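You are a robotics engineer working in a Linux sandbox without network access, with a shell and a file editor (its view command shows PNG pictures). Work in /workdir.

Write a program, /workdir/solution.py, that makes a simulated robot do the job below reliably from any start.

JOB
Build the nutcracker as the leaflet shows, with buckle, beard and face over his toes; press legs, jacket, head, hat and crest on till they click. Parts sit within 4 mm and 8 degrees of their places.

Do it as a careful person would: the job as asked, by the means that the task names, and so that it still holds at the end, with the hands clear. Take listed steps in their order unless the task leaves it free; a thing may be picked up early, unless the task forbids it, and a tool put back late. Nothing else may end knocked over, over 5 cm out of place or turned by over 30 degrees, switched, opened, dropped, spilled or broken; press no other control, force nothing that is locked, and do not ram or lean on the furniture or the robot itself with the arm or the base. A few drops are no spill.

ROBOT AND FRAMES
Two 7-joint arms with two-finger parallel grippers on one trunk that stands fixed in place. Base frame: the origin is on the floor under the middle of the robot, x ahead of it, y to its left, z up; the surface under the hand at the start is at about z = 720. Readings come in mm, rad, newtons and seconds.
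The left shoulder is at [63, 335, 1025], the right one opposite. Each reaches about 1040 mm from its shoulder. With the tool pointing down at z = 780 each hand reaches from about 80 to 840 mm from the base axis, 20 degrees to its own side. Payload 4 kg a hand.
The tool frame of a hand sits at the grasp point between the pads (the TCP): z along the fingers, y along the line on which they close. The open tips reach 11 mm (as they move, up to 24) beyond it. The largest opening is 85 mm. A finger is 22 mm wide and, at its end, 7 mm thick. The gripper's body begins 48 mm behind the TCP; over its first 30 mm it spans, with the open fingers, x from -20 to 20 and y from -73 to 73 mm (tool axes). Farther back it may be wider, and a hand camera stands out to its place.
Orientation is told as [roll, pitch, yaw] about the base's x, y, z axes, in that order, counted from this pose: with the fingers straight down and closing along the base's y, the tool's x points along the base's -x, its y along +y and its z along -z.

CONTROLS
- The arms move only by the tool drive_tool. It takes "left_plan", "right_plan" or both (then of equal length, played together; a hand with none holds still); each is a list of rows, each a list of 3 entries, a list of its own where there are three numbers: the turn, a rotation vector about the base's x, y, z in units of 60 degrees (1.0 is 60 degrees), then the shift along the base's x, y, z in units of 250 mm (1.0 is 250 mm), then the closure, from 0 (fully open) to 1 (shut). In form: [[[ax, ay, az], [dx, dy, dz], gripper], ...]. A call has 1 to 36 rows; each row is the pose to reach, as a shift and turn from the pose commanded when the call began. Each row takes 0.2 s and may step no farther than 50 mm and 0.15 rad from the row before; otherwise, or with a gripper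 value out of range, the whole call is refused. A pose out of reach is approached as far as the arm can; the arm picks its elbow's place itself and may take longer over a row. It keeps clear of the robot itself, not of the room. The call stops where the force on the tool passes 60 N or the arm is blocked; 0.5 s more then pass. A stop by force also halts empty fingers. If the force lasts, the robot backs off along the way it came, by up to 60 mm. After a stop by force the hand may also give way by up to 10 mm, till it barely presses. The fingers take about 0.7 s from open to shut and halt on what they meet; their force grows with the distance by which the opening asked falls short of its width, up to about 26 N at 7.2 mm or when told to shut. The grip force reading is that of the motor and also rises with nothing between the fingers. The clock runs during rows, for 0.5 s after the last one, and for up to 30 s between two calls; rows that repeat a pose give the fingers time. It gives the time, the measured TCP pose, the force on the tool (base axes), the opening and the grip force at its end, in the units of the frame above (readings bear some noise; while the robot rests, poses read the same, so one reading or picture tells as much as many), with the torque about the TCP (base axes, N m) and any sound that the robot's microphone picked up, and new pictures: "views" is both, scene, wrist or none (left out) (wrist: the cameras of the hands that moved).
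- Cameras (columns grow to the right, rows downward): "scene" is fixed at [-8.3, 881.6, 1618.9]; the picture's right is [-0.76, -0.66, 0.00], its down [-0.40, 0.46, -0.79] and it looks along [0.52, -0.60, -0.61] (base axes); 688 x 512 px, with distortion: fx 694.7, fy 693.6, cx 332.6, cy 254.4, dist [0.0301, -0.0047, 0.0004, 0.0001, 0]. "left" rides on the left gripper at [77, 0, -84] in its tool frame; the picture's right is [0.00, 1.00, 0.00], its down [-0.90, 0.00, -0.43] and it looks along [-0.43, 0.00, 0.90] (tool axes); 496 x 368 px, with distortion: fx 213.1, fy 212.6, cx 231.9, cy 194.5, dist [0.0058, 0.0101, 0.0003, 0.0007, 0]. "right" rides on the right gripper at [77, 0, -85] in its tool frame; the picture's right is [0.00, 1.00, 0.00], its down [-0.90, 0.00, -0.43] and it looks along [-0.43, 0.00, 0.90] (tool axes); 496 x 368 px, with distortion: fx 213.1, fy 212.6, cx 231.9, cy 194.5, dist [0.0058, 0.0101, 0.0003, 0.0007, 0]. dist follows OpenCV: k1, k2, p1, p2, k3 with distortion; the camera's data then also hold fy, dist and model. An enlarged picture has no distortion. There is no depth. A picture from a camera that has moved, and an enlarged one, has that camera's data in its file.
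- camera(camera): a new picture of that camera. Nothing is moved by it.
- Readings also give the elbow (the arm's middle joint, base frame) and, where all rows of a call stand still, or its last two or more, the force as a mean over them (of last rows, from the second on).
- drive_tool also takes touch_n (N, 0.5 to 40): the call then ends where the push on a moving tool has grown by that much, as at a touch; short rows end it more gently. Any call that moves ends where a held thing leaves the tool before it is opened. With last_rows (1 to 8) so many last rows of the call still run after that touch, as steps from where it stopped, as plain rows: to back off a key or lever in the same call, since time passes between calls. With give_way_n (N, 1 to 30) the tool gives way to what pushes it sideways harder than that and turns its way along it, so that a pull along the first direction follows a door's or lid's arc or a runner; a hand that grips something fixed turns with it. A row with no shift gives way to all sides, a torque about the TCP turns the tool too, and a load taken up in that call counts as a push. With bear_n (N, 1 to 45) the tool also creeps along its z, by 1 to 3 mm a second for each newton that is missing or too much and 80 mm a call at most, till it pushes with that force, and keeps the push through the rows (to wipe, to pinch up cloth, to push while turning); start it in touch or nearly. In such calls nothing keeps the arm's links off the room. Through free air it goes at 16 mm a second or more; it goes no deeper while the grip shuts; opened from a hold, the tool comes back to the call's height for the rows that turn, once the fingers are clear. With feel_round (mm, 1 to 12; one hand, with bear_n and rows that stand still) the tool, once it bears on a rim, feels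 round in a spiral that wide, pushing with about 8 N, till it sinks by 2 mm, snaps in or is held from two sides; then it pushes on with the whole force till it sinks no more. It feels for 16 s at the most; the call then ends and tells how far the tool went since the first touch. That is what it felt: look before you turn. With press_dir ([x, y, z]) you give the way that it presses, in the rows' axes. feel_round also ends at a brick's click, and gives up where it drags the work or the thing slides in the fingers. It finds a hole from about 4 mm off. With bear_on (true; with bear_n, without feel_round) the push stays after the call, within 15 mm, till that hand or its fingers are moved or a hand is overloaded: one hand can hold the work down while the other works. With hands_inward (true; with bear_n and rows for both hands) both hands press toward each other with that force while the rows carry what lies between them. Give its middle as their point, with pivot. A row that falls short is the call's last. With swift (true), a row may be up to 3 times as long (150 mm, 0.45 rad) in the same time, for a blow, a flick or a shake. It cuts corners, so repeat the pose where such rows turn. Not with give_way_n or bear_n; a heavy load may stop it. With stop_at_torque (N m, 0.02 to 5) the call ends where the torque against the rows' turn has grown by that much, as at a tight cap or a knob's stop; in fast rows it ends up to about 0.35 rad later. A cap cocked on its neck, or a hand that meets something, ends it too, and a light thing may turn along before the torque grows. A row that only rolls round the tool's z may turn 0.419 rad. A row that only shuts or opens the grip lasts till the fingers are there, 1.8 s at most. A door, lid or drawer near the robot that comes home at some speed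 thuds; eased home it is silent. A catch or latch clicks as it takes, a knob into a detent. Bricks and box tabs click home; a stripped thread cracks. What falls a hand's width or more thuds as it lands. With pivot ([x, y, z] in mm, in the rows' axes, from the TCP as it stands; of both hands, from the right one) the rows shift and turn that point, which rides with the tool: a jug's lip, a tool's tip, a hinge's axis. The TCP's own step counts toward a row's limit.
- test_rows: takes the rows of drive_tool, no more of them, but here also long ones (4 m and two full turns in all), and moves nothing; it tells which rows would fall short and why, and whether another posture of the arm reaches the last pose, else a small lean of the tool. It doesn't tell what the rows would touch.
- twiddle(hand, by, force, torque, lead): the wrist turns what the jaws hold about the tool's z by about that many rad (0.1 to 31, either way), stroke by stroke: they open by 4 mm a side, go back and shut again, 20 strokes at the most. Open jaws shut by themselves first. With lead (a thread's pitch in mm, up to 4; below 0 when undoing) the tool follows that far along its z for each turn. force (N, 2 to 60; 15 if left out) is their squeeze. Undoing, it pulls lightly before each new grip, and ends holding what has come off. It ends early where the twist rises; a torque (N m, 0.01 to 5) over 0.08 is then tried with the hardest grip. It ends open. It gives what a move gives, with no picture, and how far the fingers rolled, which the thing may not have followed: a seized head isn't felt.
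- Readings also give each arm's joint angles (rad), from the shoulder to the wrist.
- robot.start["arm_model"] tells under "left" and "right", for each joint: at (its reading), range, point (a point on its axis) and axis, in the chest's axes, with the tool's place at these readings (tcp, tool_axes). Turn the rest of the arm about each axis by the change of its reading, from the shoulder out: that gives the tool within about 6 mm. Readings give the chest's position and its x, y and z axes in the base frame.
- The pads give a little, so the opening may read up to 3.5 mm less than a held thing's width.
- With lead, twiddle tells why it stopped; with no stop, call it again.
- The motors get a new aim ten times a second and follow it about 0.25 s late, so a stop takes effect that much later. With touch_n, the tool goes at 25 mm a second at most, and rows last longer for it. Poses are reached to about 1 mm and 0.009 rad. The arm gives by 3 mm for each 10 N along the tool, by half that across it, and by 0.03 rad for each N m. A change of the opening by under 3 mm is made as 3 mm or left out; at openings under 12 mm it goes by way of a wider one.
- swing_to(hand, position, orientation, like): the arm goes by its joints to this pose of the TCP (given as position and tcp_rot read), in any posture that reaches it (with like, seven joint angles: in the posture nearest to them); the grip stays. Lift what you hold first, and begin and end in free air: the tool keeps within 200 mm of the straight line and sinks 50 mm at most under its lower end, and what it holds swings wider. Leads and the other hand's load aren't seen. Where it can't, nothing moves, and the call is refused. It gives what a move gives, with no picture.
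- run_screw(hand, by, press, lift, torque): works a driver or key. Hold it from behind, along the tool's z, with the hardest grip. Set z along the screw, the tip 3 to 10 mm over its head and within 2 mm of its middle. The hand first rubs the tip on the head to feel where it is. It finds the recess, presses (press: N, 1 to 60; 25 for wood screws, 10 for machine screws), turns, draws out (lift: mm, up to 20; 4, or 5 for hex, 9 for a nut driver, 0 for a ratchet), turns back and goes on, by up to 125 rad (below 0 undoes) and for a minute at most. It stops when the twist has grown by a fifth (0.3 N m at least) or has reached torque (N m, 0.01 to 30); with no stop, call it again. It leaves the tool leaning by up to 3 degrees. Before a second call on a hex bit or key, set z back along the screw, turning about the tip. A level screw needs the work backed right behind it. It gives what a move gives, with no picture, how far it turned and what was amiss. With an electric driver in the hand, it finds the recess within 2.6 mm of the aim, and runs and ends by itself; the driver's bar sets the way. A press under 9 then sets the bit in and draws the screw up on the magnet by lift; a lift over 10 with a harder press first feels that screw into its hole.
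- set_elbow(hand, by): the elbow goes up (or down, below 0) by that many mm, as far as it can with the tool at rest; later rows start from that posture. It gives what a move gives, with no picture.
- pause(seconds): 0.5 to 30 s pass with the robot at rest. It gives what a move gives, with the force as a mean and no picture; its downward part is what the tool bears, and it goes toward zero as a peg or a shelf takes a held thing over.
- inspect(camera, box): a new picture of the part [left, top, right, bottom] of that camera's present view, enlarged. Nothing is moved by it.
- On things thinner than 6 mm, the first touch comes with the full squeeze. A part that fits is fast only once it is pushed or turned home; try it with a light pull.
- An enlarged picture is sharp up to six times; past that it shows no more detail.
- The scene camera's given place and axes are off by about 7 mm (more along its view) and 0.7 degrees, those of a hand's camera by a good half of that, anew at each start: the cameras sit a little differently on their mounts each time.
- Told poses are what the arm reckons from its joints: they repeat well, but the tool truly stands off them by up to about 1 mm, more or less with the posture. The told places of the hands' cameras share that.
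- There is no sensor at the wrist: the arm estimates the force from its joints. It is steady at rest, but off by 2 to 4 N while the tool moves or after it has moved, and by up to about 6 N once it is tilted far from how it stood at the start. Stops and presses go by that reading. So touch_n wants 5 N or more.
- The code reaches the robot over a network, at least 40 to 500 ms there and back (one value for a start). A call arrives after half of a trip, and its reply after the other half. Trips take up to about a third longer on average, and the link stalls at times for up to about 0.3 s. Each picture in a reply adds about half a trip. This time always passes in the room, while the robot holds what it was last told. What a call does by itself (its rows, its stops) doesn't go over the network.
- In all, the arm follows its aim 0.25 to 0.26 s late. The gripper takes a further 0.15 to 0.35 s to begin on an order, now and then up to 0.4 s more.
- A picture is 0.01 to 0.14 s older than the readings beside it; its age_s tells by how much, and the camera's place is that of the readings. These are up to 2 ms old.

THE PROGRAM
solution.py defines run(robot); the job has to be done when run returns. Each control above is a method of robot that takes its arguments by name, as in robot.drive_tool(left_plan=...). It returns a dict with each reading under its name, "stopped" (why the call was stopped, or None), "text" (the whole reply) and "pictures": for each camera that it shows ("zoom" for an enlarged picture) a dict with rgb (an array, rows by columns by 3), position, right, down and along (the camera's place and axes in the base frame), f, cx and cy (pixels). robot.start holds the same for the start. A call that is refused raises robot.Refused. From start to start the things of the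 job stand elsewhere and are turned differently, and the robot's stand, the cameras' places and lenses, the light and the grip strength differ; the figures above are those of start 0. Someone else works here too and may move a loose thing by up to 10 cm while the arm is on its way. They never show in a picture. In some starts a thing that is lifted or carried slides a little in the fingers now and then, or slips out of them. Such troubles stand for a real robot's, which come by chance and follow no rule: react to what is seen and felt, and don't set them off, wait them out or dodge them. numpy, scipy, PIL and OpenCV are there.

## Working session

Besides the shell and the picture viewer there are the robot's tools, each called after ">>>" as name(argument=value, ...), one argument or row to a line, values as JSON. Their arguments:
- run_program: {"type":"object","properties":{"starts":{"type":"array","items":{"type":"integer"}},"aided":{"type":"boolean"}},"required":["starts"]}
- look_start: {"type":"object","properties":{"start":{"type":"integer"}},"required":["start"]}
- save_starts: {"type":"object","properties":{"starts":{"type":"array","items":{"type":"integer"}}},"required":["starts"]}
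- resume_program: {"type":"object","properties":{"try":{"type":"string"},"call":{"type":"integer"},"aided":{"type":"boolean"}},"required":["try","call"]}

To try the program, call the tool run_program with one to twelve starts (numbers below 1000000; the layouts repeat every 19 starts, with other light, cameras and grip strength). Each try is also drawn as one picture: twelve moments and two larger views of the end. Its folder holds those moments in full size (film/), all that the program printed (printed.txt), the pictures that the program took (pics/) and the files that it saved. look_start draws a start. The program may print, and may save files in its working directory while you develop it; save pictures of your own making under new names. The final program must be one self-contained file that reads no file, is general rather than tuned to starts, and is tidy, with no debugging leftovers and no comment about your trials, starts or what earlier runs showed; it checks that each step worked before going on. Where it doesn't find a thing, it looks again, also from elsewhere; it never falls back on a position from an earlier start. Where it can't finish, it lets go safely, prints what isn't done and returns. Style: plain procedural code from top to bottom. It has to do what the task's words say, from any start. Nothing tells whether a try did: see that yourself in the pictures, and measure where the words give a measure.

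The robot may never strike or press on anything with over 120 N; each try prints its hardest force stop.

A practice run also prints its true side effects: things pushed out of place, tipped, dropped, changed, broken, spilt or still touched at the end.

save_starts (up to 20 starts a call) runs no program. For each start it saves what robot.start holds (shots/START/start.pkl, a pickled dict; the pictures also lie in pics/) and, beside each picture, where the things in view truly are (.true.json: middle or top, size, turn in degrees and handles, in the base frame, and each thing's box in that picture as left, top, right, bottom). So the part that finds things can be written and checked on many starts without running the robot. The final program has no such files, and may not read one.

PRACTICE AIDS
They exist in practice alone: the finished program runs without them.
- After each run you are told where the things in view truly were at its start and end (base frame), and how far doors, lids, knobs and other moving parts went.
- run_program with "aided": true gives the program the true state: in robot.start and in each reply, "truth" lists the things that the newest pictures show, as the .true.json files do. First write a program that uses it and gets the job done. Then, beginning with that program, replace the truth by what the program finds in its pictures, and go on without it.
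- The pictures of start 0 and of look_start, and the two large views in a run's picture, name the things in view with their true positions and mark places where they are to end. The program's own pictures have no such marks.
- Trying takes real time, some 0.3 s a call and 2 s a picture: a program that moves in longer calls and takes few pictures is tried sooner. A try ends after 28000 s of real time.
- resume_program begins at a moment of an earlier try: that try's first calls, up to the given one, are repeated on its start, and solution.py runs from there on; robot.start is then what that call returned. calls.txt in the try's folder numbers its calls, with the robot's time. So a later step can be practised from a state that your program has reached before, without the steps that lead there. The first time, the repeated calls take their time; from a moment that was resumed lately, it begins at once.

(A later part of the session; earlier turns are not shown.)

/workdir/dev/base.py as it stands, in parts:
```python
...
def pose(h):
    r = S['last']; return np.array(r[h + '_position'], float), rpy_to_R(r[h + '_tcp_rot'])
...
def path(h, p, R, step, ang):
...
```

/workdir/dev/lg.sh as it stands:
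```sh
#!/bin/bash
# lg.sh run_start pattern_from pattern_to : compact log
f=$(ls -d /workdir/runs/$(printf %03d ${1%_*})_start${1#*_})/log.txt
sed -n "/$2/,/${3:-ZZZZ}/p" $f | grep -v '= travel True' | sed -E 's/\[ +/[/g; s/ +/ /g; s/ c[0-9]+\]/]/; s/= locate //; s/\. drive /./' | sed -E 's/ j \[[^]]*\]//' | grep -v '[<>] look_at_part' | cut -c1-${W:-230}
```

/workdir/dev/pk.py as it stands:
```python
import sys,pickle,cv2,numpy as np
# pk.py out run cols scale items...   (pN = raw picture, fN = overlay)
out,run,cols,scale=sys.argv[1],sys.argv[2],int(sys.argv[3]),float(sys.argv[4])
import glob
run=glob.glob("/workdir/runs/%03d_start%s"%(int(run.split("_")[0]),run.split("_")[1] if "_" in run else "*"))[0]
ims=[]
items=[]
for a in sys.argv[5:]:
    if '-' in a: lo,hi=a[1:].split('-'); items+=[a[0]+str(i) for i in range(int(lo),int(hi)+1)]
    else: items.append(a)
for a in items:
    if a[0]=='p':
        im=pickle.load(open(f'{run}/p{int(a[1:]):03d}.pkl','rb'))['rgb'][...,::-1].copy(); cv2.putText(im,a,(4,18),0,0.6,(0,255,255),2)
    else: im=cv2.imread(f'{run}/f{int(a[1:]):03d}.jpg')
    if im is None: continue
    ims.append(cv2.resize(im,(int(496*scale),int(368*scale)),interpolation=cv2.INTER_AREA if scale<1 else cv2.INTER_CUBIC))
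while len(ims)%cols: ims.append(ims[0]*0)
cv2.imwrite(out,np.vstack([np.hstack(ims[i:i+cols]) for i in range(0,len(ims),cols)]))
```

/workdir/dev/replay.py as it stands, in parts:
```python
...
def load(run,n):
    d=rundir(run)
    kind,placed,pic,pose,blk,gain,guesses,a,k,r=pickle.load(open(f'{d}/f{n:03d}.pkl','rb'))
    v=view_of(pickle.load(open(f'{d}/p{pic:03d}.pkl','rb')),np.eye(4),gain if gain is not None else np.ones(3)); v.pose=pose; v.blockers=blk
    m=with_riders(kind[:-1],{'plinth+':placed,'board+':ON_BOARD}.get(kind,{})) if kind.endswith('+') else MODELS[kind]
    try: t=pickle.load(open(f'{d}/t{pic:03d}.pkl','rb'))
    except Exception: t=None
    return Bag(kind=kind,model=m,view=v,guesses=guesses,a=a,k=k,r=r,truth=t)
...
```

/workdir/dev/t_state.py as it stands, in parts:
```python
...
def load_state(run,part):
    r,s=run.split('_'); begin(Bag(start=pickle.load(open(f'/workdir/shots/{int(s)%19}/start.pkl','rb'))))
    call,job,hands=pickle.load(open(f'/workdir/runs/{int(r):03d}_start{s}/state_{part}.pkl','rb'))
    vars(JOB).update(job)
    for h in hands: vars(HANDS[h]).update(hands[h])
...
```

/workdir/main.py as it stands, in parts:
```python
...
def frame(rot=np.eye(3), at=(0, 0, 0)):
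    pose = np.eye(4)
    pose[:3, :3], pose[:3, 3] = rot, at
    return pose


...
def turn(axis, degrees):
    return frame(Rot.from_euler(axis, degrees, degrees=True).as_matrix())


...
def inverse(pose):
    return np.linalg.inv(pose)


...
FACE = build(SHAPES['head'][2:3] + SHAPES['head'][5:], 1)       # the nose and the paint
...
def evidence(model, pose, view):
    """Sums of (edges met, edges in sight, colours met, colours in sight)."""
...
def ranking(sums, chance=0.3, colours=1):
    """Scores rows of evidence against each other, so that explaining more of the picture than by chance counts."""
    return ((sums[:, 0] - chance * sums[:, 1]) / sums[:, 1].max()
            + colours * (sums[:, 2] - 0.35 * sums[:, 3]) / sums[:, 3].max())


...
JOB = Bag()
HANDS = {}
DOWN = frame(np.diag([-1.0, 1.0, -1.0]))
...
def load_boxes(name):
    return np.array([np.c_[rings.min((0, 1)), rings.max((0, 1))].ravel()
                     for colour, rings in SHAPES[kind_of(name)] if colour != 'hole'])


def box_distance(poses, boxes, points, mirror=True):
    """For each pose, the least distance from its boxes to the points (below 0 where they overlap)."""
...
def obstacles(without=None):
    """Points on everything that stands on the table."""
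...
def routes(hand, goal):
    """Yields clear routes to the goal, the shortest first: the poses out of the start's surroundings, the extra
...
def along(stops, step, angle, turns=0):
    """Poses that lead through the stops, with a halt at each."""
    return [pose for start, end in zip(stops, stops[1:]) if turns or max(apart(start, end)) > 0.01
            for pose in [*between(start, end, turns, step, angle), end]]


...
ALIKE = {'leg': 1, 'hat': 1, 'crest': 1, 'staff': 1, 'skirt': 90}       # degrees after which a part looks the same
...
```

View /tmp/a.png

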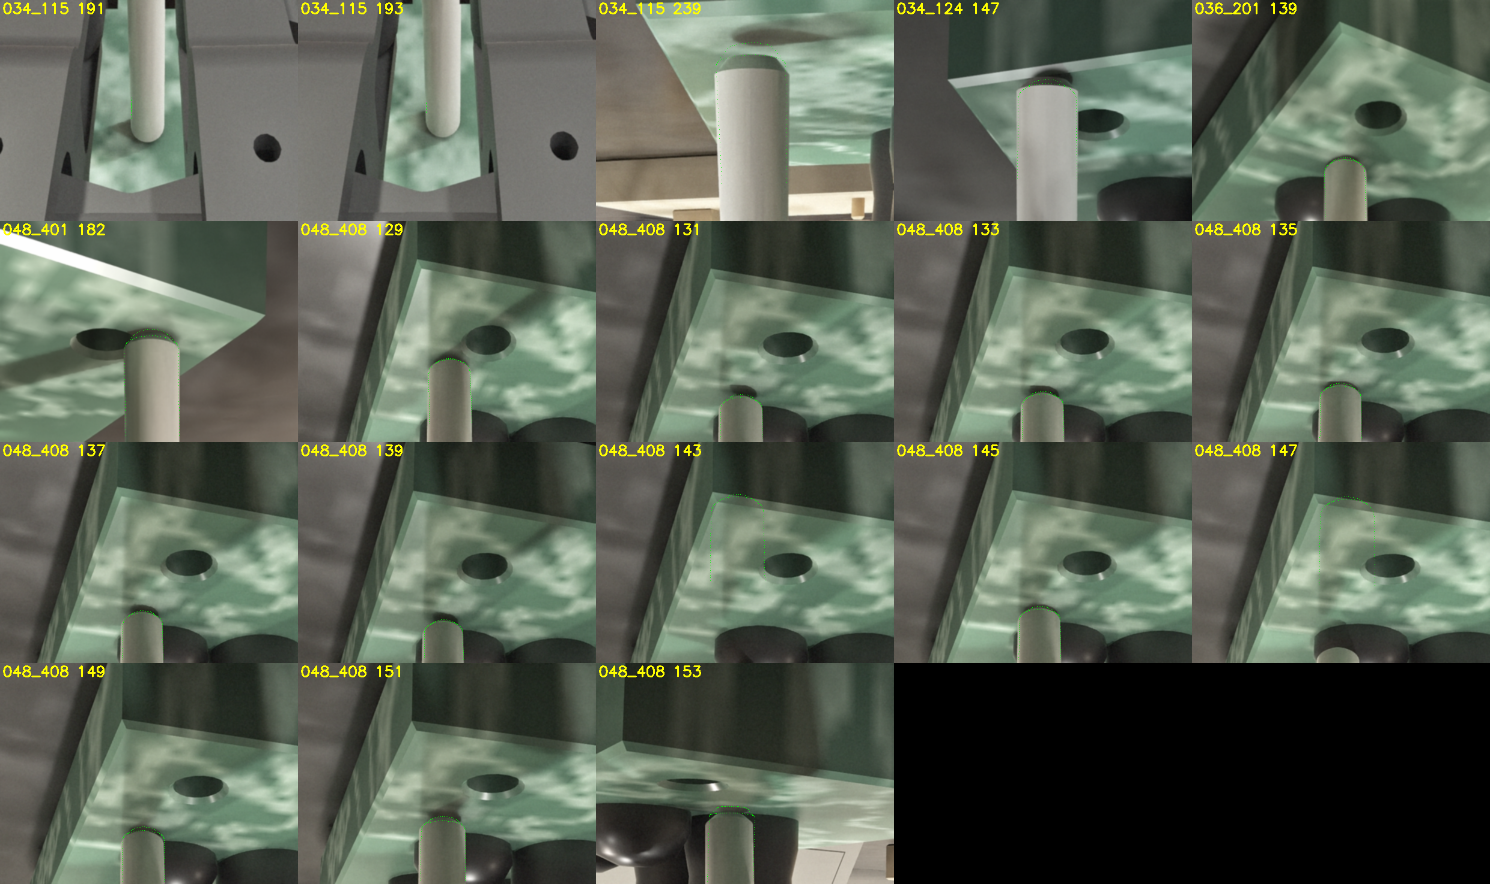

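```bash
cd /workdir && W=150 dev/lg.sh 48_402 'make_sure left staff' | grep -v -E 'holds_steady|look_at_load' | head -24;  W=150 dev/lg.sh 48_402 'make_sure right staff' | head -24; echo ---405; W=150 dev/lg.sh 48_405 'fit_part staff' | grep -v -E 'holds_steady|look_at_load|\] ?\.[lr] [0-9]+ \[' | head -60
```

```text
[354 t686] > make_sure right staff
[355 t686] f119 p105 staff q0.51 e0.40 c0.75 n1 [640.2 -18.1 728.2][0.2 0.2 61.2] ERR [0.6 1.9 0.7] yaw 0 tilt 0/2
[355 t686] f120 p105 staff q0.89 e0.86 c0.93 n1 [642.4 -20.8 728.2][-1.3 -1.7 58. ] ERR [-0.6 -1.9 0.7] yaw 0 tilt 2/2
[355 t686] = look_at_place [642.4 -20.8 728.2][-1.4 -1.6 61. ] high -0.0 right True
[355 t686] < make_sure True
[356 t686] f121 p106 crest q0.00 e0.00 c0.00 n1 [639.3 36.7 1000.7][0. 0. 61.1] ERR [-1.7 0.7 1.8] yaw 0 tilt 0/0
[356 t686] f122 p106 crest q0.00 e0.00 c0.00 n1 [639.3 36.7 1004.7][0. 0. 61.1] ERR [-1.7 0.7 5.8] yaw 0 tilt 0/0
[358 t686] .r 12 [621.9 5.3 1107.2] F [-1. 1.5 1.2] gap 22.9 
[359 t692] f123 p107 crest q0.84 e0.79 c0.92 n1 [639.3 36.1 1000.8][-0.4 0. 61.5] ERR [-1.8 0.1 2. ] yaw 0 tilt 0/0
[359 t692] f124 p107 crest q0.85 e0.80 c0.92 n1 [639.4 35.8 1001.4][0. -0.3 61.9] ERR [-1.6 -0.3 2.5] yaw -0 tilt 0/0
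[359 t692] = look_at_place [639.3 36.1 1000.8][-0.4 0. 61.5] high 0.1 right True
[361 t692] .r 7 [582.5 -68. 969.5] F [0.1 0.2 2.5] gap 22.9 
[362 t696] f125 p108 arm q0.95 e0.94 c0.96 n1 [620.9 6.3 910.9][0.6 2.6 -118.8] ERR [-3. -0.5 1.9] yaw 1 tilt 3/4
[362 t696] = look_at_place [620.9 6.3 910.9][0.6 2.6 -118.8] high 0.2 right True
[363 t696] f126 p109 arm q0.00 e0.00 c0.00 n1 [655.2 65.4 910.7][0. 3. 61.1] ERR [-1.7 0.8 1.7] yaw 1 tilt 3/4
[363 t696] f127 p109 arm q0.00 e0.00 c0.00 n1 [655.2 65.4 914.7][0. 3. 61.1] ERR [-1.7 0.8 5.7] yaw 1 tilt 3/4
[364 t696] f128 p110 arm q0.00 e0.00 c0.00 n1 [655.2 65.4 910.7][0. 3. 61.1] ERR [-1.7 0.8 1.7] yaw 1 tilt 3/4
[364 t696] f129 p110 arm q0.00 e0.00 c0.00 n1 [655.2 65.4 914.7][0. 3. 61.1] ERR [-1.7 0.8 5.7] yaw 1 tilt 3/4
[365 t696] f130 p111 arm q0.00 e0.00 c0.00 n1 [655.2 65.4 910.7][0. 3. 61.1] ERR [-1.7 0.8 1.7] yaw 1 tilt 3/4
[365 t696] f131 p111 arm q0.00 e0.00 c0.00 n1 [655.2 65.4 914.7][0. 3. 61.1] ERR [-1.7 0.8 5.7] yaw 1 tilt 3/4
[365 t696] = look_at_place None
[365 t696] > park right
[367 t696] .r 10 [430.5 -599.6 1000.5] F [-0.4 2.3 0.1] gap 22.9 
[369 t704] .l 10 [602.3 135.5 971.5] F [1.6 -1.6 1.6] gap 36.0 
---405
[392 t683] > fit_part staff
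[392 t683] = plan None
[392 t683] = plan staff left w8.8 lean0 tilt 63 at [626.6 533.9 797.1] goal 21 end [679. 87. 728.2][0. 0. 59.6]
[392 t683] > take staff
[395 t716] f143 p119 board q0.80 e0.87 c0.71 n3 [684.7 468.9 718.3][-0.2 -0.2 -100.3] ERR [-0.1 2.1 -2. ] yaw 1 tilt 0/0
[396 t716] f144 p120 staff q0.87 e0.81 c0.95 n3 [639.4 515.6 724.9][-0.3 0.2 -56.3] ERR [2. -1.4 0.4] yaw -0 tilt 0/0
[397 t716] .l 17 {'touch_n': 10} [626.1 535.6 797.6] F [1. -0.7 -1.9] gap 18.0 
[398 t721] f145 p121 staff q0.97 e0.98 c0.90 n3 [640.5 514.1 723.4][-0.2 -3.1 -58.6] ERR [0.2 1.2 -1.3] yaw 0 tilt 3/0
[400 t725] = plan staff left w8.8 lean0 tilt 63 at [668.3 68.8 802.3] goal 21 end [679. 87. 728.2][0. 0. 59.6]
[400 t725] > put_on left staff
[400 t725] > park right
[407 t747] f146 p122 plinth+ q0.86 e0.80 c0.95 n5 [642. 123.1 718.8][0. 0. 112.9] ERR [1. 0.1 -0.7] yaw -0 tilt 0/0
[407 t747] = measure_figure [686.4 91.2 725.2][-0.3 0.1 68.2]
[407 t747] = travel False left
[407 t747] = plan None
[407 t747] > put_aside left
[410 t760] .l 18 {'touch_n': 7.5} [583.1 299.8 747.9] F [0.9 -1.4 2.8] gap 8.8 
[412 t768] < put_aside True
[413 t768] . pause l 0 {'seconds': 2} [610.9 299.7 805.2] F [-0.7 0.4 0.3] gap 17.5 
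[414 t770] f147 p123 staff q0.93 e0.92 c0.94 n3 [510.5 297.2 730.1]zyz[-0.6 91. -3.7] ERR [-0. 1.2 1.6] yaw 0 tilt 91/88
[414 t770] f148 p123 staff q0.93 e0.92 c0.95 n75 [510.6 297.1 730.3]zyz[-0.6 91.1 1.6] ERR [0.1 1.2 1.6] yaw 0 tilt 91/88
[414 t770] = plan staff left w8.8 lean0 tilt 15 at [610. 296. 749.2] goal None end [667.1 -157.6 724.7]zyz[105. 88.5 0. ]
[414 t770] > take staff
[417 t782] f149 p124 staff q0.92 e0.90 c0.95 n3 [511.4 296.6 730.3]zyz[-0.5 91.5 4.4] ERR [0.8 0.8 1. ] yaw -0 tilt 92/88
[417 t782] f150 p124 staff q0.92 e0.91 c0.94 n75 [510.2 296.6 733.1]zyz[-0.5 91.7 -0.2] ERR [-0.4 0.8 3.5] yaw 0 tilt 92/88
[418 t782] .l 16 {'touch_n': 10} [609.4 296. 751.2] F [1.2 0.6 0.7] gap 22.8 
[419 t787] f151 p125 staff q0.88 e0.87 c0.89 n3 [510.7 296.3 731.5]zyz[-0.5 91.7 -2. ] ERR [0.1 0.6 1.9] yaw -0 tilt 92/88
[422 t792] = plan staff left w8.8 lean0 tilt 12 at [641.6 -62.1 747.8] goal None end [667.1 -157.6 724.7]zyz[105. 88.5 0. ]
[422 t792] > set_down left
[426 t812] .l 6 {'touch_n': 7.5} [642.3 -61.8 748.9] F [-1.9 1.5 4.5] gap 8.8 
[429 t819] = plan staff right w8.8 lean0 tilt 12 at [641.6 -62.5 748.2] goal 11 end [686.1 90.8 725.3][0. 0. -82.1]
[429 t819] > take staff
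[429 t819] > park left
[434 t832] f152 p126 staff q0.87 e0.81 c0.97 n3 [665.6 -156.8 724.9]zyz[104.6 87.9 175.1] ERR [0.1 0.9 1.1] yaw 0 tilt 88/88
[434 t832] f153 p126 staff q0.88 e0.82 c0.97 n75 [665.6 -156.8 724.9]zyz[104.6 87.9 175.2] ERR [0.1 0.9 1.1] yaw -0 tilt 88/88
[435 t832] .r 17 {'touch_n': 10} [640.8 -62. 749.8] F [0.3 0.1 -0.1] gap 23.2 
[436 t837] f154 p127 staff q0.89 e0.84 c0.98 n3 [665.3 -156.8 724.7]zyz[104.5 87.8 -178. ] ERR [-0.2 0.9 0.9] yaw 0 tilt 88/88
[438 t841] = plan staff right w8.8 lean0 tilt 76 at [689. 70.1 824.6] goal 11 end [686.1 90.8 725.3][0. 0. -82.1]
[438 t841] > put_on right staff
[441 t846] f155 p128 plinth+ q0.78 e0.71 c0.88 n5 [639.4 126. 719.5][0.1 -0.3 114. ] ERR [-1.5 3. 0. ] yaw 1 tilt 0/0
[441 t846] = measure_figure [682.9 93.9 725.2][-0.5 1. -81.8]
[445 t852] .r 14 {'touch_n': 7.5} [695.3 74.1 843.7] F [-1.1 1.1 -1.2] gap 8.8 ["stopped in row 12 (right hand): the force on the tool changed by as m
[446 t855] f156 p129 tip q0.66 e0.52 c0.93 n1 [690.5 96.9 742.7][-0. -0. 100.1] 
[446 t855] = look_at_tip p129 [690.5 96.9 742.7] exp [690.9 96.4 742.7] d [-0.4 0.5 0. ]
[449 t858] .r 11 {'touch_n': 7.5} [687.8 71.2 826.8] F [-1.1 -0.1 3. ] gap 8.8 
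[452 t865] < put_on on
[452 t865] > make_sure right staff
[453 t865] f157 p130 staff q0.82 e0.77 c0.91 n1 [684.2 92.1 727.8][0.1 -0.5 115.3] ERR [-0.3 1.5 1.3] yaw 0 tilt 1/0
[453 t865] f158 p130 staff q0.84 e0.79 c0.91 n1 [684.4 90.4 728. ][0.2 -0.2 116.9] ERR [-0.2 0.3 1.5] yaw -0 tilt 0/0
[453 t865] = look_at_place [684.2 92.1 727.8][0.1 -0.5 114.3] high 1.8 right True
[453 t865] < make_sure True
[454 t865] f159 p131 crest q0.00 e0.00 c0.00 n1 [639.4 126. 998.5][0. 0. 114.] ERR [-1.6 3. -0.3] yaw -0 tilt 0/0
[454 t865] f160 p131 crest q0.00 e0.00 c0.00 n1 [639.4 126. 1002.5][0. 0. 114.] ERR [-1.6 3. 3.7] yaw -0 tilt 0/0
[457 t870] f161 p132 crest q0.83 e0.78 c0.92 n1 [640.5 124. 999.3][0.2 0.3 114.1] ERR [-0.5 1. 0.4] yaw 0 tilt 0/0
[457 t870] f162 p132 crest q0.83 e0.78 c0.92 n1 [640.5 123.8 999.5][0.2 0. 113.6] ERR [-0.5 0.8 0.7] yaw -0 tilt 0/0
[457 t870] = look_at_place [640.5 124. 999.3][0.2 0.3 114.1] high 0.7 right True
[461 t876] f163 p133 arm q0.89 e0.89 c0.90 n1 [624.8 154.7 910.9][0.7 3.3 114. ] ERR [-2.7 0.7 1.9] yaw 1 tilt 3/4
[461 t876] = look_at_place [624.8 154.7 910.9][0.7 3.3 114. ] high 2.4 right True
[466 t885] f164 p134 arm q0.88 e0.85 c0.91 n1 [652.5 92. 910.8][-1. 3.3 -69.1] ERR [-1.8 -0.3 1.8] yaw -2 tilt 3/4
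[469 t888] f165 p135 arm q0.72 e0.63 c0.87 n1 [652.6 95.2 909.9][-1.7 0.7 -68.5] ERR [-1.6 1.3 0.8] yaw -1 tilt 2/4
```

```bash
cd /workdir && W=170 dev/lg.sh 48_401 'fit_part arm 2' 'fit_part head' | grep -v -E '\] ?\.[lr] [0-9]+ \[|n170|n96|n[0-9]{3} |> holds|> put_on' | head -90
```

```text
[228 t378] > fit_part arm 2
[228 t378] = plan arm 2 left w21.8 lean0 tilt 3 at [747.2 349.1 846.8] goal 0 end [624. -10.7 909.2][0. 0. 140.9]
[228 t378] > take arm 2
[231 t381] f82 p70 arm q0.93 e0.89 c0.98 n3 [751.2 332.7 830.4][5.9 0. 110.7] ERR [-4.2 -0.6 0.5] yaw 1 tilt 6/3
[231 t381] = plan arm 2 left w21.8 lean0 tilt 26 at [744.4 355. 844.7] goal 0 end [624. -10.7 909.2][0. 0. 140.9]
[231 t381] > take arm 2
[235 t387] f83 p71 arm q0.89 e0.88 c0.91 n3 [752.2 335.1 830.4][2.2 2.1 110.8] ERR [-0.6 1.4 0.4] yaw 1 tilt 3/3
[236 t387] .l 16 {'touch_n': 10} [744.3 357.7 843.9] F [-1.6 0.7 0.1] gap 35.7 
[237 t392] f84 p72 arm q0.86 e0.86 c0.87 n3 [751.4 335.1 830.1][1.4 2.5 110.6] ERR [-0.9 1.4 0. ] yaw 1 tilt 3/3
[241 t397] f85 p73 arm q0.76 e0.71 c0.86 n1 [751.7 335.3 858.3][1.1 2.4 110.4] ERR [-1.4 1.7 0.3] yaw 1 tilt 3/3
[241 t397] = look_at_load True hold [14.7 0.2 -22.3][-0.9 -25.3 178.4]
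[241 t397] = plan arm 2 left w22.5 lean0 tilt 25 at [606.1 3.4 923.1] goal 0 end [624. -10.7 909.2][0. 0. 140.9]
[244 t403] f88 p74 arm q0.92 e0.94 c0.90 n1 [680.7 -52.9 1018.6][-0. -0. 140.7] ERR [-2.3 2.1 0.5] yaw -0 tilt 0/1
[244 t403] = look_at_load True hold [14.8 0.4 -22.6][-0.9 -25.4 178.2]
[244 t403] < holds_steady True
[245 t403] f89 p75 plinth+ q0.87 e0.85 c0.90 n5 [648.5 -31.1 720.1][0.2 -0. 140.9] ERR [-0.5 -0. 0.6] yaw -0 tilt 0/0
[245 t403] = measure_figure [623.5 -10. 908.9][0.2 -0.1 140.9]
[248 t408] f90 p76 arm q0.94 e0.95 c0.91 n1 [623. -9.6 928.2][0.2 -0.3 140.8] ERR [-2.3 1.4 0.2] yaw -0 tilt 0/0
[248 t408] = look_at_load True hold [14.7 0.3 -22.8][-0.7 -25.7 178.2]
[248 t408] < holds_steady True
[250 t409] .l 8 {'touch_n': 7.5} [604.9 3.5 936. ] F [-1.6 0.5 1.2] gap 21.9 ["stopped in row 5 (left hand): the force on the tool changed by as much as was asked; the co
[251 t411] .l 14 {'bear_n': 9} [605.7 4.3 933.4] F [-2.3 2.4 8.1] gap 21.9 
[254 t418] < put_on blocked
[254 t418] = plan arm 2 left w22.5 lean0 tilt 26 at [604.8 3.7 923.2] goal 0 end [623. -10.4 909.1][0. 0. 140.9]
[257 t421] f91 p77 arm q0.87 e0.87 c0.89 n1 [679.4 -52.9 1019.5][-0.2 1.6 140.6] ERR [-1.8 1.6 0.4] yaw -1 tilt 2/3
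[257 t421] = look_at_load True hold [15.3 0.4 -22.3][-0.6 -24.4 178. ]
[257 t421] < holds_steady True
[258 t421] f92 p78 plinth+ q0.85 e0.81 c0.89 n5 [648.7 -31.3 720. ][0.1 -0.1 141.3] ERR [-0.2 -0.3 0.5] yaw 0 tilt 0/0
[258 t421] = measure_figure [623.5 -10.9 908.9][0.1 -0.1 141.4]
[261 t426] f93 p79 arm q0.49 e0.42 c0.60 n1 [623. -11. 927.3][0.7 -0.2 142. ] ERR [0.6 -0.3 -11.7] yaw -1 tilt 1/6
[261 t426] = look_at_load True hold [18.2 -0.3 -12.9][1.8 -30.1 177.6]
[261 t426] < holds_steady False
[261 t426] = plan arm 2 left w22.5 lean0 tilt 30 at [605.4 2.7 911. ] goal 0 end [623.1 -10.8 909. ][0. 0. 141.3]
[264 t430] f96 p80 arm q0.91 e0.94 c0.88 n1 [678.6 -52.4 1017.4][0.4 -0.1 141.1] ERR [-1.6 1.5 -0.7] yaw -2 tilt 0/0
[264 t430] = look_at_load True hold [18.1 0.6 -13.6][2.1 -30.1 177.4]
[264 t430] < holds_steady True
[265 t430] f97 p81 plinth+ q0.82 e0.78 c0.89 n5 [648.9 -31.5 719.5][0.1 -0.1 141.5] ERR [-0. -0.5 -0. ] yaw 0 tilt 0/0
[265 t430] = measure_figure [623.8 -11. 908.4][0.1 -0.2 141.5]
[268 t436] f98 p82 arm q0.61 e0.54 c0.73 n1 [624.7 -11.9 927.7][-0.4 -0.4 141.6] ERR [1.7 -1.6 -6.4] yaw -2 tilt 1/6
[268 t436] = look_at_load True hold [20.6 0.3 -7.8][2.5 -36. 177.1]
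[268 t436] < holds_steady False
[268 t436] = plan arm 2 left w22.5 lean0 tilt 36 at [606. 1.3 902.7] goal 0 end [623.2 -11. 908.5][0. 0. 141.5]
[271 t441] f100 p83 arm q0.91 e0.95 c0.86 n1 [679.3 -53. 1019.2][-0. 0. 141.1] ERR [-1.7 1.1 -0.8] yaw -2 tilt 0/0
[271 t441] = look_at_load True hold [20.8 0.3 -7.6][2.5 -35.9 177. ]
[271 t441] < holds_steady True
[272 t441] f101 p84 plinth+ q0.84 e0.80 c0.90 n5 [648.7 -31.4 719.6][0.1 -0.2 141.5] ERR [-0.2 -0.4 0.1] yaw 0 tilt 0/0
[272 t441] = measure_figure [624. -11.2 908.5][0.1 -0.2 141.4]
[275 t446] f102 p85 arm q0.91 e0.94 c0.86 n1 [623.3 -10.8 927.9][-0.1 -0.3 141.6] ERR [-1.8 1.4 -0.2] yaw -2 tilt 0/0
[275 t446] = look_at_load True hold [20.8 -0. -7.5][2.5 -36.1 177. ]
[275 t446] < holds_steady True
[277 t448] .l 9 {'touch_n': 7.5} [607.1 1.4 915.5] F [-2.4 0.9 0.7] gap 21.6 ["stopped in row 5 (left hand): the force on the tool changed by as much as was asked; the co
[278 t450] .l 14 {'bear_n': 9} [607.6 0.7 914.6] F [-4.3 3.5 9.1] gap 21.6 
[281 t457] < put_on blocked
[281 t457] = plan arm 2 left w22.5 lean0 tilt 36 at [605.9 1.6 902.4] goal 0 end [623. -11. 908.6][0. 0. 141.5]
[284 t460] f103 p86 arm q0.91 e0.95 c0.83 n1 [679.9 -52.9 1017.6][-0.3 -0.2 141.6] ERR [-2.1 1.3 -0.5] yaw -2 tilt 0/0
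[284 t460] = look_at_load True hold [21.2 -0.1 -7.6][2.3 -35.9 176.8]
[284 t460] < holds_steady True
[285 t460] f104 p87 plinth+ q0.83 e0.79 c0.90 n5 [649.5 -32.4 719.4][0.1 0. 141.3] ERR [0.5 -1.4 -0.1] yaw 0 tilt 0/0
[285 t460] = measure_figure [624. -11.5 908.5][0.1 -0.2 141.4]
[288 t465] f105 p88 arm q0.34 e0.30 c0.41 n1 [624. -12.4 928.6][-1.1 0.3 140.6] ERR [1.6 -2. -14.5] yaw -1 tilt 1/1
[288 t465] = look_at_load True hold [28.1 0. 3.6][8.9 -37.9 165.7]
[288 t465] < holds_steady False
[288 t465] = plan arm 2 left w22.5 lean0 tilt 39 at [606.4 -2.9 888. ] goal 0 end [623.8 -11.9 908.4][0. 0. 141.3]
[291 t470] f108 p89 arm q0.87 e0.87 c0.86 n1 [686. -44.7 1017.5][0.3 0.2 141.9] ERR [-1. 0.1 -1.6] yaw -8 tilt 0/2
[291 t470] = look_at_load True hold [28. -0.6 3.4][8.9 -37.6 166.1]
[291 t470] < holds_steady True
[292 t470] f109 p90 plinth+ q0.85 e0.82 c0.88 n5 [649.8 -32.3 719.3][0.1 0. 141. ] ERR [0.8 -1.3 -0.2] yaw -0 tilt 0/0
[292 t470] = measure_figure [624.3 -11.2 908.5][0.1 -0.1 141. ]
[297 t485] f110 p91 arm q0.89 e0.92 c0.85 n1 [623.5 -11.3 927.7][0.5 0. 141. ] ERR [-1.7 -0.5 -1.3] yaw -8 tilt 1/2
[297 t485] = look_at_load True hold [27.9 -0.7 3.5][9. -37.5 166.1]
[297 t485] < holds_steady True
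[299 t487] .l 9 {'touch_n': 7.5} [608.3 -0.9 899.7] F [-1.2 0.6 1.1] gap 20.7 ["stopped in row 6 (left hand): the force on the tool changed by as much as was asked; the c
[301 t490] .l 14 {'bear_n': 9} [608.6 -0.6 899.1] F [-2.2 1.7 8.4] gap 20.7 
[304 t497] < put_on blocked
[304 t497] > put_aside left
[307 t502] .l 18 {'touch_n': 7.5} [603.1 -190.2 775.1] F [1.1 -0.1 1.3] gap 20.7 
[309 t511] < put_aside True
[310 t511] . pause l 0 {'seconds': 2} [567.8 -171.1 825.7] F [-0.8 0.7 0.5] gap 37.2 
[311 t514] f111 p92 arm q0.40 e0.34 c0.53 n3 [635.7 -231.5 740.5]zyz[-36.7 73.4 -173.8] ERR [-37.2 15.6 0.4] yaw -58 tilt 73/89
[311 t514] = plan arm 2 right w19.5 lean0 tilt 41 at [631.8 -223.5 748.7] goal None end [720. -350. 726.2]zyz[-30. 180. 0.]
[311 t514] > take arm 2
[311 t514] > park left
[317 t534] f114 p93 arm q0.86 e0.89 c0.82 n3 [667.6 -251. 732.6]zyz[-48.1 89.1 -89.4] ERR [-1.8 2.1 2.1] yaw -0 tilt 89/89
[318 t534] .r 15 {'touch_n': 10} [629.7 -222.2 750.7] F [1. 1.9 -0.7] gap 33.6 
[319 t538] f116 p94 arm q0.85 e0.93 c0.55 n3 [665.5 -248.5 732.7]zyz[-48.2 89.4 -89.4] ERR [-3.8 4.7 2.4] yaw -0 tilt 89/89
[320 t541] = plan arm 2 right w19.5 lean0 tilt 41 at [628.7 -219.2 751.3] goal None end [670. -275. 726.2]zyz[-45. 180. 0.]
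[320 t541] > take arm 2
[324 t555] f117 p95 arm q0.91 e0.90 c0.92 n3 [667.6 -251.3 735.2]zyz[-48.2 88.1 -89.5] ERR [-1.7 1.8 4. ] yaw -0 tilt 88/89
[325 t555] .r 16 {'touch_n': 10} [630.8 -221.4 752.9] F [0.9 0.4 -0.2] gap 33.6 
[326 t560] f119 p96 arm q0.92 e0.92 c0.91 n3 [668.2 -251.6 734.6]zyz[-48.1 89. -88.1] ERR [-1.2 1.5 4. ] yaw -0 tilt 89/89
```

```bash
cd /workdir && grep -E '^\[(24[2-9]|25[0-9]|26[0-2]) ' runs/048_start401/log.txt | grep -E '\. drive' | cut -c1-150; grep -E '^(25[89]|26[01]) ' runs/048_start401/calls.txt | cut -c1-200; python3 dev/pk.py /tmp/a.png 48_401 3 0.8 f89 f90 p77 f92 p79 f95; ls runs/048_start401 | grep -v -E '^[fpt][0-9]{3}'
```

```text
[243 t397 c79]    . drive l 19  [ 662.5  -38.8 1032.6] F [-1.3  0.6  0.4] gap 21.9 j [ 0.8  0.7  0.6  1.  -0.6  1.1 -2.7] 
[247 t403 c80]    . drive l 10  [604.8   4.5 942.5] F [-2.   0.  -0.5] gap 21.9 j [ 0.8  0.6  0.6  1.5 -0.7  0.7 -2.5] 
[249 t408 c80]   . drive l 2  [605.    4.  939.6] F [-1.7 -0.1 -0.5] gap 21.9 j [ 0.8  0.6  0.6  1.5 -0.7  0.7 -2.5] 
[250 t409 c80]   . drive l 8 {'touch_n': 7.5} [604.9   3.5 936. ] F [-1.6  0.5  1.2] gap 21.9 j [ 0.8  0.6  0.6  1.5 -0.7  0.7 -2.5] ["stopped in row 
[251 t411 c80]   . drive l 14 {'bear_n': 9} [605.7   4.3 933.4] F [-2.3  2.4  8.1] gap 21.9 j [ 0.8  0.6  0.5  1.5 -0.7  0.7 -2.5] 
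[252 t414 c80]   . drive l 2  [605.2   4.4 933.6] F [-0.6  1.5  2.9] gap 21.9 j [ 0.8  0.6  0.5  1.5 -0.7  0.7 -2.5] 
[253 t416 c80]   . drive l 2  [605.8   3.5 934.5] F [0.3 1.5 0.8] gap 21.9 j [ 0.8  0.6  0.6  1.5 -0.7  0.7 -2.5] 
[254 t417 c80]   . drive l 3  [604.9   5.1 942.6] F [-0.1  0.4  0.2] gap 21.9 j [ 0.8  0.6  0.6  1.5 -0.7  0.7 -2.5] 
[256 t418 c80]    . drive l 10  [ 660.7  -38.7 1032.9] F [-0.2 -0.1  0.4] gap 21.9 j [ 0.8  0.7  0.6  1.1 -0.6  1.1 -2.7] 
[260 t421 c81]    . drive l 10  [605.9   2.9 942.6] F [ 0.3 -0.9 -2.2] gap 21.6 j [ 0.8  0.6  0.6  1.5 -0.6  0.8 -2.5] 
258 422.0 s inspect
259 422.9 s test_rows
260 425.6 s drive_tool
261 425.9 s inspect
calls.txt
film
film.png
log.txt
pics
printed.txt
solution.py
state_arm1.pkl
state_arm2.pkl
state_belt.pkl
state_crest.pkl
state_hat.pkl
state_head.pkl
state_jacket.pkl
state_leg1.pkl
state_leg2.pkl
state_skirt.pkl
state_staff.pkl
```

View /tmp/a.png

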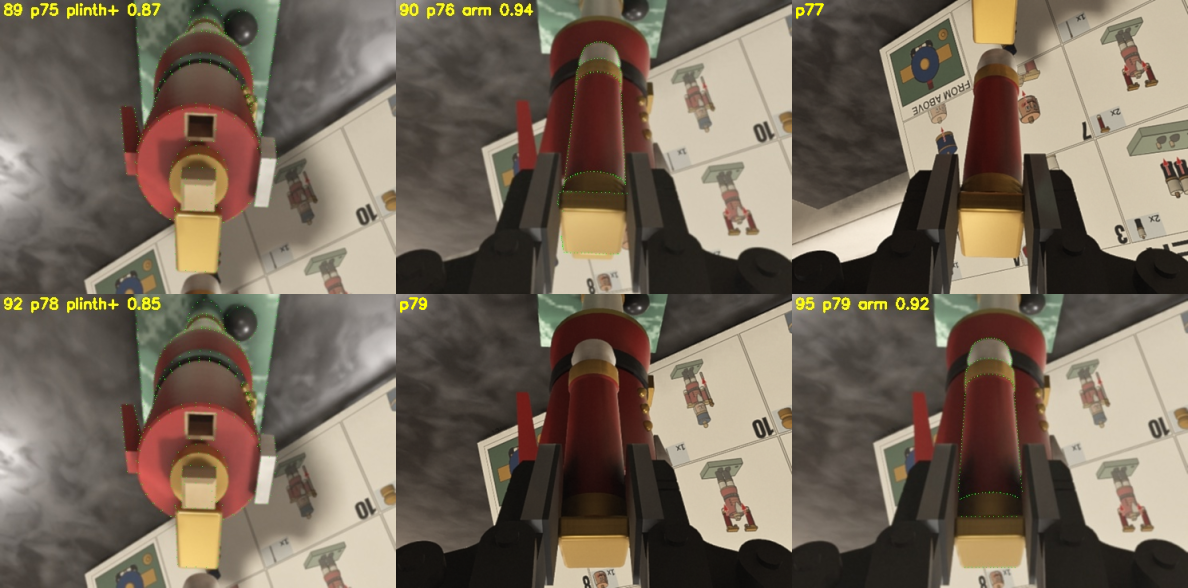

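```bash
cd /workdir && cat > /tmp/n.py <<'E'
import sys; sys.path.insert(0,'/workdir/dev')
from t_state import *
load_state('48_401','arm2')
h=HANDS['left']; h.load='arm 2'; h.width=21.9; h.opening=0
def P(p,e): return frame(Rot.from_euler('xyz',e,degrees=True).as_matrix(),np.array(p,float))
h.hold=inverse(DOWN)@P([15.3,0.4,-22.3],[-0.6,-24.4,178.])
start=P([679.4,-52.9,1019.5],[-0.2,1.6,140.6])@inverse(h.hold)
goal=P([623.5,-10.9,908.9+19.5],[0.1,-0.1,141.4])@inverse(h.hold)
JOB.reply=dict(JOB.reply); JOB.reply['left_position']=start[:3,3]; JOB.reply['left_tcp_rot']=Rot.from_matrix((start@inverse(DOWN))[:3,:3]).as_euler('xyz'); JOB.reply['left_finger_gap']=21.9
JOB.reply['left_joint angles']=[0.8,0.7,0.6,1.1,-0.6,1.1,-2.7]
print(start[:3,3],goal[:3,3], load_boxes('arm 2'))
cloud=obstacles('arm 2')
for k,(out,turns,into) in enumerate(routes(h,goal)):
    print([p[:3,3] for p in out],turns,[p[:3,3] for p in into])
    poses=np.array(along(out+into,4,0.1))
    print(box_distance(poses@h.hold,load_boxes('arm 2'),cloud.points,mirror=False).round())
    if k==0: break
E
python3 /tmp/n.py
```

```text
[ 660.7  -38.6 1032.9] [605.    2.9 942.4] [[-18.9  18.9 -10.9  10.9   0.    6.2]
 [-17.3  -9.3  -5.    5.  -12.5   0. ]
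 [ -2.9  18.3 -10.6  10.6  -7.4   0. ]
 [ -2.7  18.1 -10.4  10.4 -53.   -7.4]
 [ -1.5  16.9  -9.2   9.2 -60.5 -53. ]
 [ -0.9  16.3  -8.6   8.6 -76.3 -60.5]]
[array([ 660.7,  -38.6, 1032.9]), array([ 618.3,  -12.3, 1066.1])] 0 [array([ 605. ,    2.9, 1032.4]), array([605. ,   2.9, 942.4])]
[16. 18. 21. 23. 25. 28. 30. 32. 35. 37. 39. 40. 40. 40. 40. 40. 40. 40. 38. 35. 31. 28. 24. 22. 23. 25. 25. 21. 20. 20. 17. 13.  9.  5.  4.  4.  4.  4.  4.  4.  3.  2.  2.  2.  2.  2.  2.  2.  2.
  2.  2.]
```

```bash
cd /workdir && python3 - <<'E'
import glob,re,collections
n=collections.Counter(); first=collections.Counter(); wig=collections.Counter(); lst=[]
for log in sorted(glob.glob('runs/03[0-6]*/log.txt')+glob.glob('runs/048*/log.txt')):
    t=open(log).read()
    for m in re.finditer(r'> fit_part (\w+)(.*?)(?=> fit_part|\Z)',t,re.S):
        k,b=m.groups(); r=re.findall(r'< put_on (\w+)',b)
        if not r: continue
        n[k]+=1; first[k]+=r[0]=='blocked'
        wig[k]+= bool(re.search(r"drive \w 14 \{'bear_n': 9\}",b))
        if r.count('blocked')>(k=='skirt'): lst.append((log[5:-8],k,r.count('blocked')))
for k in n: print(k,n[k],'blocked first',first[k],'wiggled',wig[k])
print(lst)
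E
W=170 dev/lg.sh 48_400 'fit_part belt' 'fit_part jacket' | grep -v -E 'n170|n96|n[0-9]{3} |> holds|> put_on|< holds|\.l [0-9]+ \[' | head -44
```

```text
leg 95 blocked first 0 wiggled 42
skirt 47 blocked first 15 wiggled 17
belt 45 blocked first 3 wiggled 20
jacket 45 blocked first 0 wiggled 5
arm 90 blocked first 2 wiggled 39
head 44 blocked first 1 wiggled 44
hat 44 blocked first 0 wiggled 3
crest 44 blocked first 0 wiggled 4
staff 43 blocked first 3 wiggled 7
[('031_start12', 'arm', 1), ('034_start115', 'staff', 14), ('034_start124', 'staff', 2), ('034_start125', 'belt', 1), ('036_start200', 'head', 3), ('036_start201', 'staff', 1), ('036_start206', 'belt', 1), ('048_start400', 'belt', 3), ('048_start401', 'arm', 3), ('048_start408', 'staff', 13)]
[132 t180] > fit_part belt
[132 t180] = plan belt left w52.0 lean0 tilt 0 at [663.2 491.2 764.6] goal 0 end [657.2 147.1 840. ][0. 0. -90.]
[132 t180] > take belt
[135 t191] f44 p47 belt q0.91 e0.86 c0.98 n3 [664.5 491.2 741.5][-0.3 0.4 -82.6] ERR [-0.5 1.1 1. ] yaw 0 tilt 0/0
[135 t191] f45 p47 belt q0.91 e0.86 c0.98 n39 [664.5 491.2 741.5][-0.3 0.4 -82.6] ERR [-0.5 1.1 1. ] yaw 0 tilt 0/0
[136 t191] .l 17 {'touch_n': 10} [665.3 491.3 765.6] F [-0.1 -0.4 0.4] gap 65.9 
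[137 t196] f46 p48 belt q0.95 e0.92 c0.99 n3 [665.1 490.5 741.8][-0.2 0.4 -83.1] ERR [-0. 0.4 1.3] yaw -0 tilt 0/0
[141 t200] f47 p49 belt q0.94 e0.92 c0.96 n1 [664.9 490.7 770.9][0.1 0.3 -83. ] ERR [0.8 0.6 1.4] yaw 0 tilt 0/0
[141 t200] = look_at_load True hold [-0.1 -0. -24. ][0.3 -0.1 134.7]
[141 t200] = plan belt left w52.9 lean0 tilt 0 at [657.3 147.1 863.9] goal 0 end [657.2 147.1 840. ][0. 0. -90.]
[144 t205] f48 p50 belt q0.90 e0.84 c0.99 n1 [632.2 171.2 887.6][0.1 0.2 -90.4] ERR [0.1 0.2 1.1] yaw 9 tilt 0/0
[144 t205] = look_at_load True hold [-0.2 0.3 -23.6][0.2 -0.1 134.4]
[145 t205] f49 p51 plinth+ q0.92 e0.88 c0.97 n5 [657.3 147.5 719.5][-0. 0.1 -90. ] ERR [-0.6 1.4 -0. ] yaw 0 tilt 0/0
[145 t205] = measure_figure [657.4 147.2 839.4][-0.1 0. -89.8]
[148 t208] f50 p52 belt q0.89 e0.83 c0.98 n1 [657. 147.5 869.5][-0.4 0.2 -90.3] ERR [0.9 -0.5 1. ] yaw 9 tilt 0/0
[148 t208] = look_at_load True hold [-0.3 0.1 -23.4][0.3 -0.1 134. ]
[150 t209] .l 13 {'touch_n': 7.5} [658.3 146.6 885.5] F [0.4 0.5 1.5] gap 52.4 ["stopped in row 5 (left hand): the force on the tool changed by as much as was asked; the 
[151 t210] .l 14 {'bear_n': 9} [658.5 146.6 885. ] F [-0.9 0.8 8.4] gap 52.4 
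[154 t217] < put_on blocked
[154 t217] = plan belt left w52.9 lean0 tilt 0 at [657.3 147.7 862.9] goal 0 end [657.3 147.5 839.5][0. 0. -90.]
[157 t219] f51 p53 belt q0.91 e0.86 c0.99 n1 [631.6 171.7 888. ][0. -0.1 -90.2] ERR [0.5 -0.3 1.5] yaw 8 tilt 0/0
[157 t219] = look_at_load True hold [0. 0.2 -22.9][0. 0.1 133.7]
[158 t219] f52 p54 plinth+ q0.91 e0.86 c0.97 n5 [657.3 147.6 719.5][-0. 0. -90.1] ERR [-0.7 1.6 -0. ] yaw -0 tilt 0/0
[158 t219] = measure_figure [657.3 147.6 839.4][-0.1 0.1 -91.1]
[161 t222] f53 p55 belt q0.88 e0.83 c0.98 n1 [657.6 147.7 869.3][-0.2 0.4 -91.1] ERR [0.6 -0.3 0.8] yaw 8 tilt 0/0
[161 t222] = look_at_load True hold [-0.2 0.2 -23. ][0.1 0.2 133.4]
[163 t223] .l 13 {'touch_n': 7.5} [657.5 147. 885.5] F [-0.5 0.7 1.9] gap 52.4 ["stopped in row 6 (left hand): the force on the tool changed by as much as was asked; the 
[165 t226] .l 14 {'bear_n': 9} [658.6 146.8 884.9] F [-1.1 -0.6 8.1] gap 52.4 
[168 t232] < put_on blocked
[168 t232] = plan belt left w52.9 lean0 tilt 0 at [657.4 148. 862.5] goal 0 end [657.3 147.6 839.5][0. 0. -90.1]
[171 t234] f54 p56 belt q0.91 e0.86 c0.99 n1 [631.7 171.4 887.8][-0.1 0.2 -90.5] ERR [0.6 -0.6 1.3] yaw 7 tilt 0/0
[171 t234] = look_at_load True hold [-0.1 0.1 -22.9][-0. 0.2 133. ]
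[172 t234] f55 p57 plinth+ q0.92 e0.89 c0.97 n5 [657.4 147.5 719.4][-0. -0. -90.1] ERR [-0.5 1.5 -0.1] yaw -0 tilt 0/0
[172 t234] = measure_figure [657.5 147.6 839.4][-0.1 -0. -90.7]
[175 t236] f56 p58 belt q0.90 e0.85 c0.98 n1 [657.7 147.6 869.3][-0.1 0.3 -90.8] ERR [0.6 -0.4 0.8] yaw 7 tilt 0/0
[175 t236] = look_at_load True hold [-0.3 0.2 -23. ][-0. 0.3 132.7]
[177 t238] .l 13 {'touch_n': 7.5} [658.4 147. 885.3] F [0.1 -0.2 1.8] gap 52.4 ["stopped in row 6 (left hand): the force on the tool changed by as much as was asked; the 
[178 t239] .l 14 {'bear_n': 9} [657.9 147.2 879.9] F [-0.2 -0.1 5.8] gap 52.4 
[180 t245] < put_on blocked
[180 t245] > put_aside left
[183 t249] .l 18 {'touch_n': 7.5} [646.7 275. 743.8] F [0.2 1.4 3.4] gap 52.4 
[186 t258] < put_aside True
[187 t258] . pause l 0 {'seconds': 2} [647.3 274.9 810.2] F [-0.2 0.9 0.1] gap 67.5 
[188 t260] f57 p59 belt q0.94 e0.92 c0.97 n3 [646. 275.1 720.9][-0.1 0.1 -96.5] ERR [-0.1 0.3 1.4] yaw 1 tilt 0/0
```

```bash
cd /workdir && cat > dev/t_spin.py <<'E'
"""In-hand looks: does a scan about the part's own axis find the true yaw?"""
import sys,re,collections; sys.path.insert(0,'/workdir/dev')
from replay import *
WORD=dict(skirt='skirt',belt='belt',jacket='jacket',head='head')
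rows=[]
for log in sorted(sum((glob.glob(f'/workdir/runs/{p}/log.txt') for p in sys.argv[2:]),[])):
    run=log.split('/')[-2]; run=run[:3]+'_'+run[9:]; L=open(log).read().split('\n'); n=collections.Counter()
    for i,l in enumerate(L):
        if 'look_at_load True' not in l: continue
        j=i-1
        m=re.search(r'locate f(\d+) p(\d+) (skirt|belt|jacket|head) q(\S+)',L[j])
        if not m: continue
        while (m2:=re.search(r'locate f(\d+) p%s (\w+) q(\S+)'%m.group(2),L[j-1])): j-=1
        cands=[re.search(r'locate f(\d+) p(\d+) (\w+) q(\S+)',x) for x in L[j:i]]; best=cands[0]
        for c in cands[1:]:
            if float(c.group(4))>float(best.group(4))+0.06: best=c
        kind=m.group(3); n[kind]+=1
        if n[kind]>9: continue
        f=load(run,int(best.group(1))); t=[t for t in f.truth or [] if t['name'].endswith(kind)]
        if not t or t[0]['tilt']>15 or f.r.pose[2,2]<0.9: continue
        step=ALIKE.get(kind,360); err=((np.degrees(np.arctan2(f.r.pose[1,0],f.r.pose[0,0]))-t[0]['yaw'])+step/2)%step-step/2
        angles=np.arange(-24,25,2)
        whole=np.array([evidence(f.model,f.r.pose@turn('z',a),f.view) for a in angles])
        face=np.array([evidence(FACE,f.r.pose@turn('z',a),f.view) for a in angles]) if kind=='head' else None
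        rows.append((run,int(best.group(1)),kind,err,whole,face))
pickle.dump(rows,open(sys.argv[1],'wb'))
E
export OMP_NUM_THREADS=1; (python3 dev/t_spin.py /tmp/s1.pkl '048*' '031*' '030*' & python3 dev/t_spin.py /tmp/s2.pkl '036*' '034*'; wait) 2>&1 | tail -3
cat > /tmp/s.py <<'E'
import sys,pickle; sys.path.insert(0,'/workdir')
from main import *
rows=pickle.load(open('/tmp/s1.pkl','rb'))+pickle.load(open('/tmp/s2.pkl','rb')); angles=np.arange(-24,25,2)
for kind in ('skirt','belt','jacket','head'):
    R=[r for r in rows if r[2]==kind]; print(kind,len(R),'err pct',np.percentile(np.abs([r[3] for r in R]),[50,90,98]).round(1))
    out=[]
    for run,n,_,err,whole,face in R:
        s=ranking(whole); b=s.argmax(); gain=s[b]-s[12]; new=err+angles[b]
        if abs(err)>3.5 or (abs(new)>3.5 and gain>0.012):
            x=''
            if face is not None: sf=ranking(face,0.5,0.25); bf=(sf+0.4*s).argmax(); x=f' face {err+angles[bf]:.0f} {sf[12]:.2f}>{sf[bf]:.2f}'
            out.append(f'{run}/{n}: {err:.0f}>{new:.0f} g{gain:.3f}{x}')
    print('  '+'; '.join(out[:40]))
E
python3 /tmp/s.py
```

```text
skirt 167 err pct [0.3 0.6 0.9]
  
belt 140 err pct [0.3 4.  7.8]
  048_400/48: 9>1 g0.100; 048_400/50: 9>3 g0.101; 048_400/51: 8>2 g0.085; 048_400/53: 8>-0 g0.092; 048_400/54: 7>1 g0.067; 048_400/56: 7>-1 g0.073; 034_125/63: -5>-1 g0.054; 034_125/65: -5>-1 g0.036; 034_125/66: -5>-1 g0.041; 034_125/68: -5>-1 g0.045; 036_201/66: -5>1 g0.054; 036_201/67: -4>-0 g0.034; 036_201/69: -4>-0 g0.032; 036_209/63: 6>0 g0.088; 036_209/65: 5>-1 g0.078
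jacket 136 err pct [0.3 0.7 1.2]
  030_7/72: -1>-17 g0.015; 048_400/76: -0>-16 g0.019; 034_120/62: -0>-14 g0.034; 036_202/85: 0>-18 g0.024
head 147 err pct [ 0.9  8.4 45.4]
  030_7/107: -8>2 g0.100 face 2 0.12>0.46; 030_7/110: -8>2 g0.093 face 2 0.06>0.41; 030_7/114: -8>2 g0.070 face 2 0.10>0.37; 031_11/94: 5>3 g0.034 face 3 0.27>0.33; 031_11/97: 5>3 g0.027 face 3 0.32>0.36; 031_11/101: 5>3 g0.028 face 3 0.34>0.38; 048_403/109: 44>62 g0.028 face 50 0.31>0.31; 048_403/112: 50>64 g0.024 face 48 0.15>0.17; 048_403/116: 44>60 g0.036 face 48 0.33>0.35; 048_403/120: 45>61 g0.050 face 57 0.17>0.18; 048_403/124: 44>64 g0.027 face 50 0.33>0.34; 034_115/141: -0>24 g0.027 face -0 0.40>0.40; 034_115/143: -0>24 g0.029 face -0 0.34>0.34; 034_125/102: 5>3 g0.043 face 3 0.27>0.34; 034_125/105: 4>2 g0.035 face 2 0.33>0.39; 034_125/107: 4>2 g0.020 face 2 0.36>0.38; 034_132/93: -1>-17 g0.017 face -17 -0.59>-0.59; 036_200/128: -70>-46 g0.122 face -46 -0.25>-0.03; 036_200/131: -70>-46 g0.154 face -46 -0.24>-0.07; 036_200/136: -39>-15 g0.121 face -15 -0.11>-0.00; 036_200/137: -39>-15 g0.135 face -15 -0.06>-0.00; 036_200/141: -38>-14 g0.147 face -14 -0.05>-0.00; 036_200/144: -39>-15 g0.152 face -15 -0.06>-0.00; 036_200/148: -38>-16 g0.130 face -16 -0.04>-0.00; 036_200/151: -37>-13 g0.153 face -13 -0.07>-0.00; 036_200/155: -38>-14 g0.118 face -14 -0.04>-0.00; 036_201/104: 5>3 g0.048 face 3 0.22>0.27; 036_201/107: 5>3 g0.037 face 3 0.26>0.30; 036_201/111: 5>3 g0.033 face 3 0.27>0.32; 036_208/97: 0>-12 g0.013 face -12 -0.59>-0.59; 036_208/100: -1>-7 g0.019 face -7 -0.59>-0.59; 036_208/102: -1>11 g0.019 face 11 -0.59>-0.59
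```

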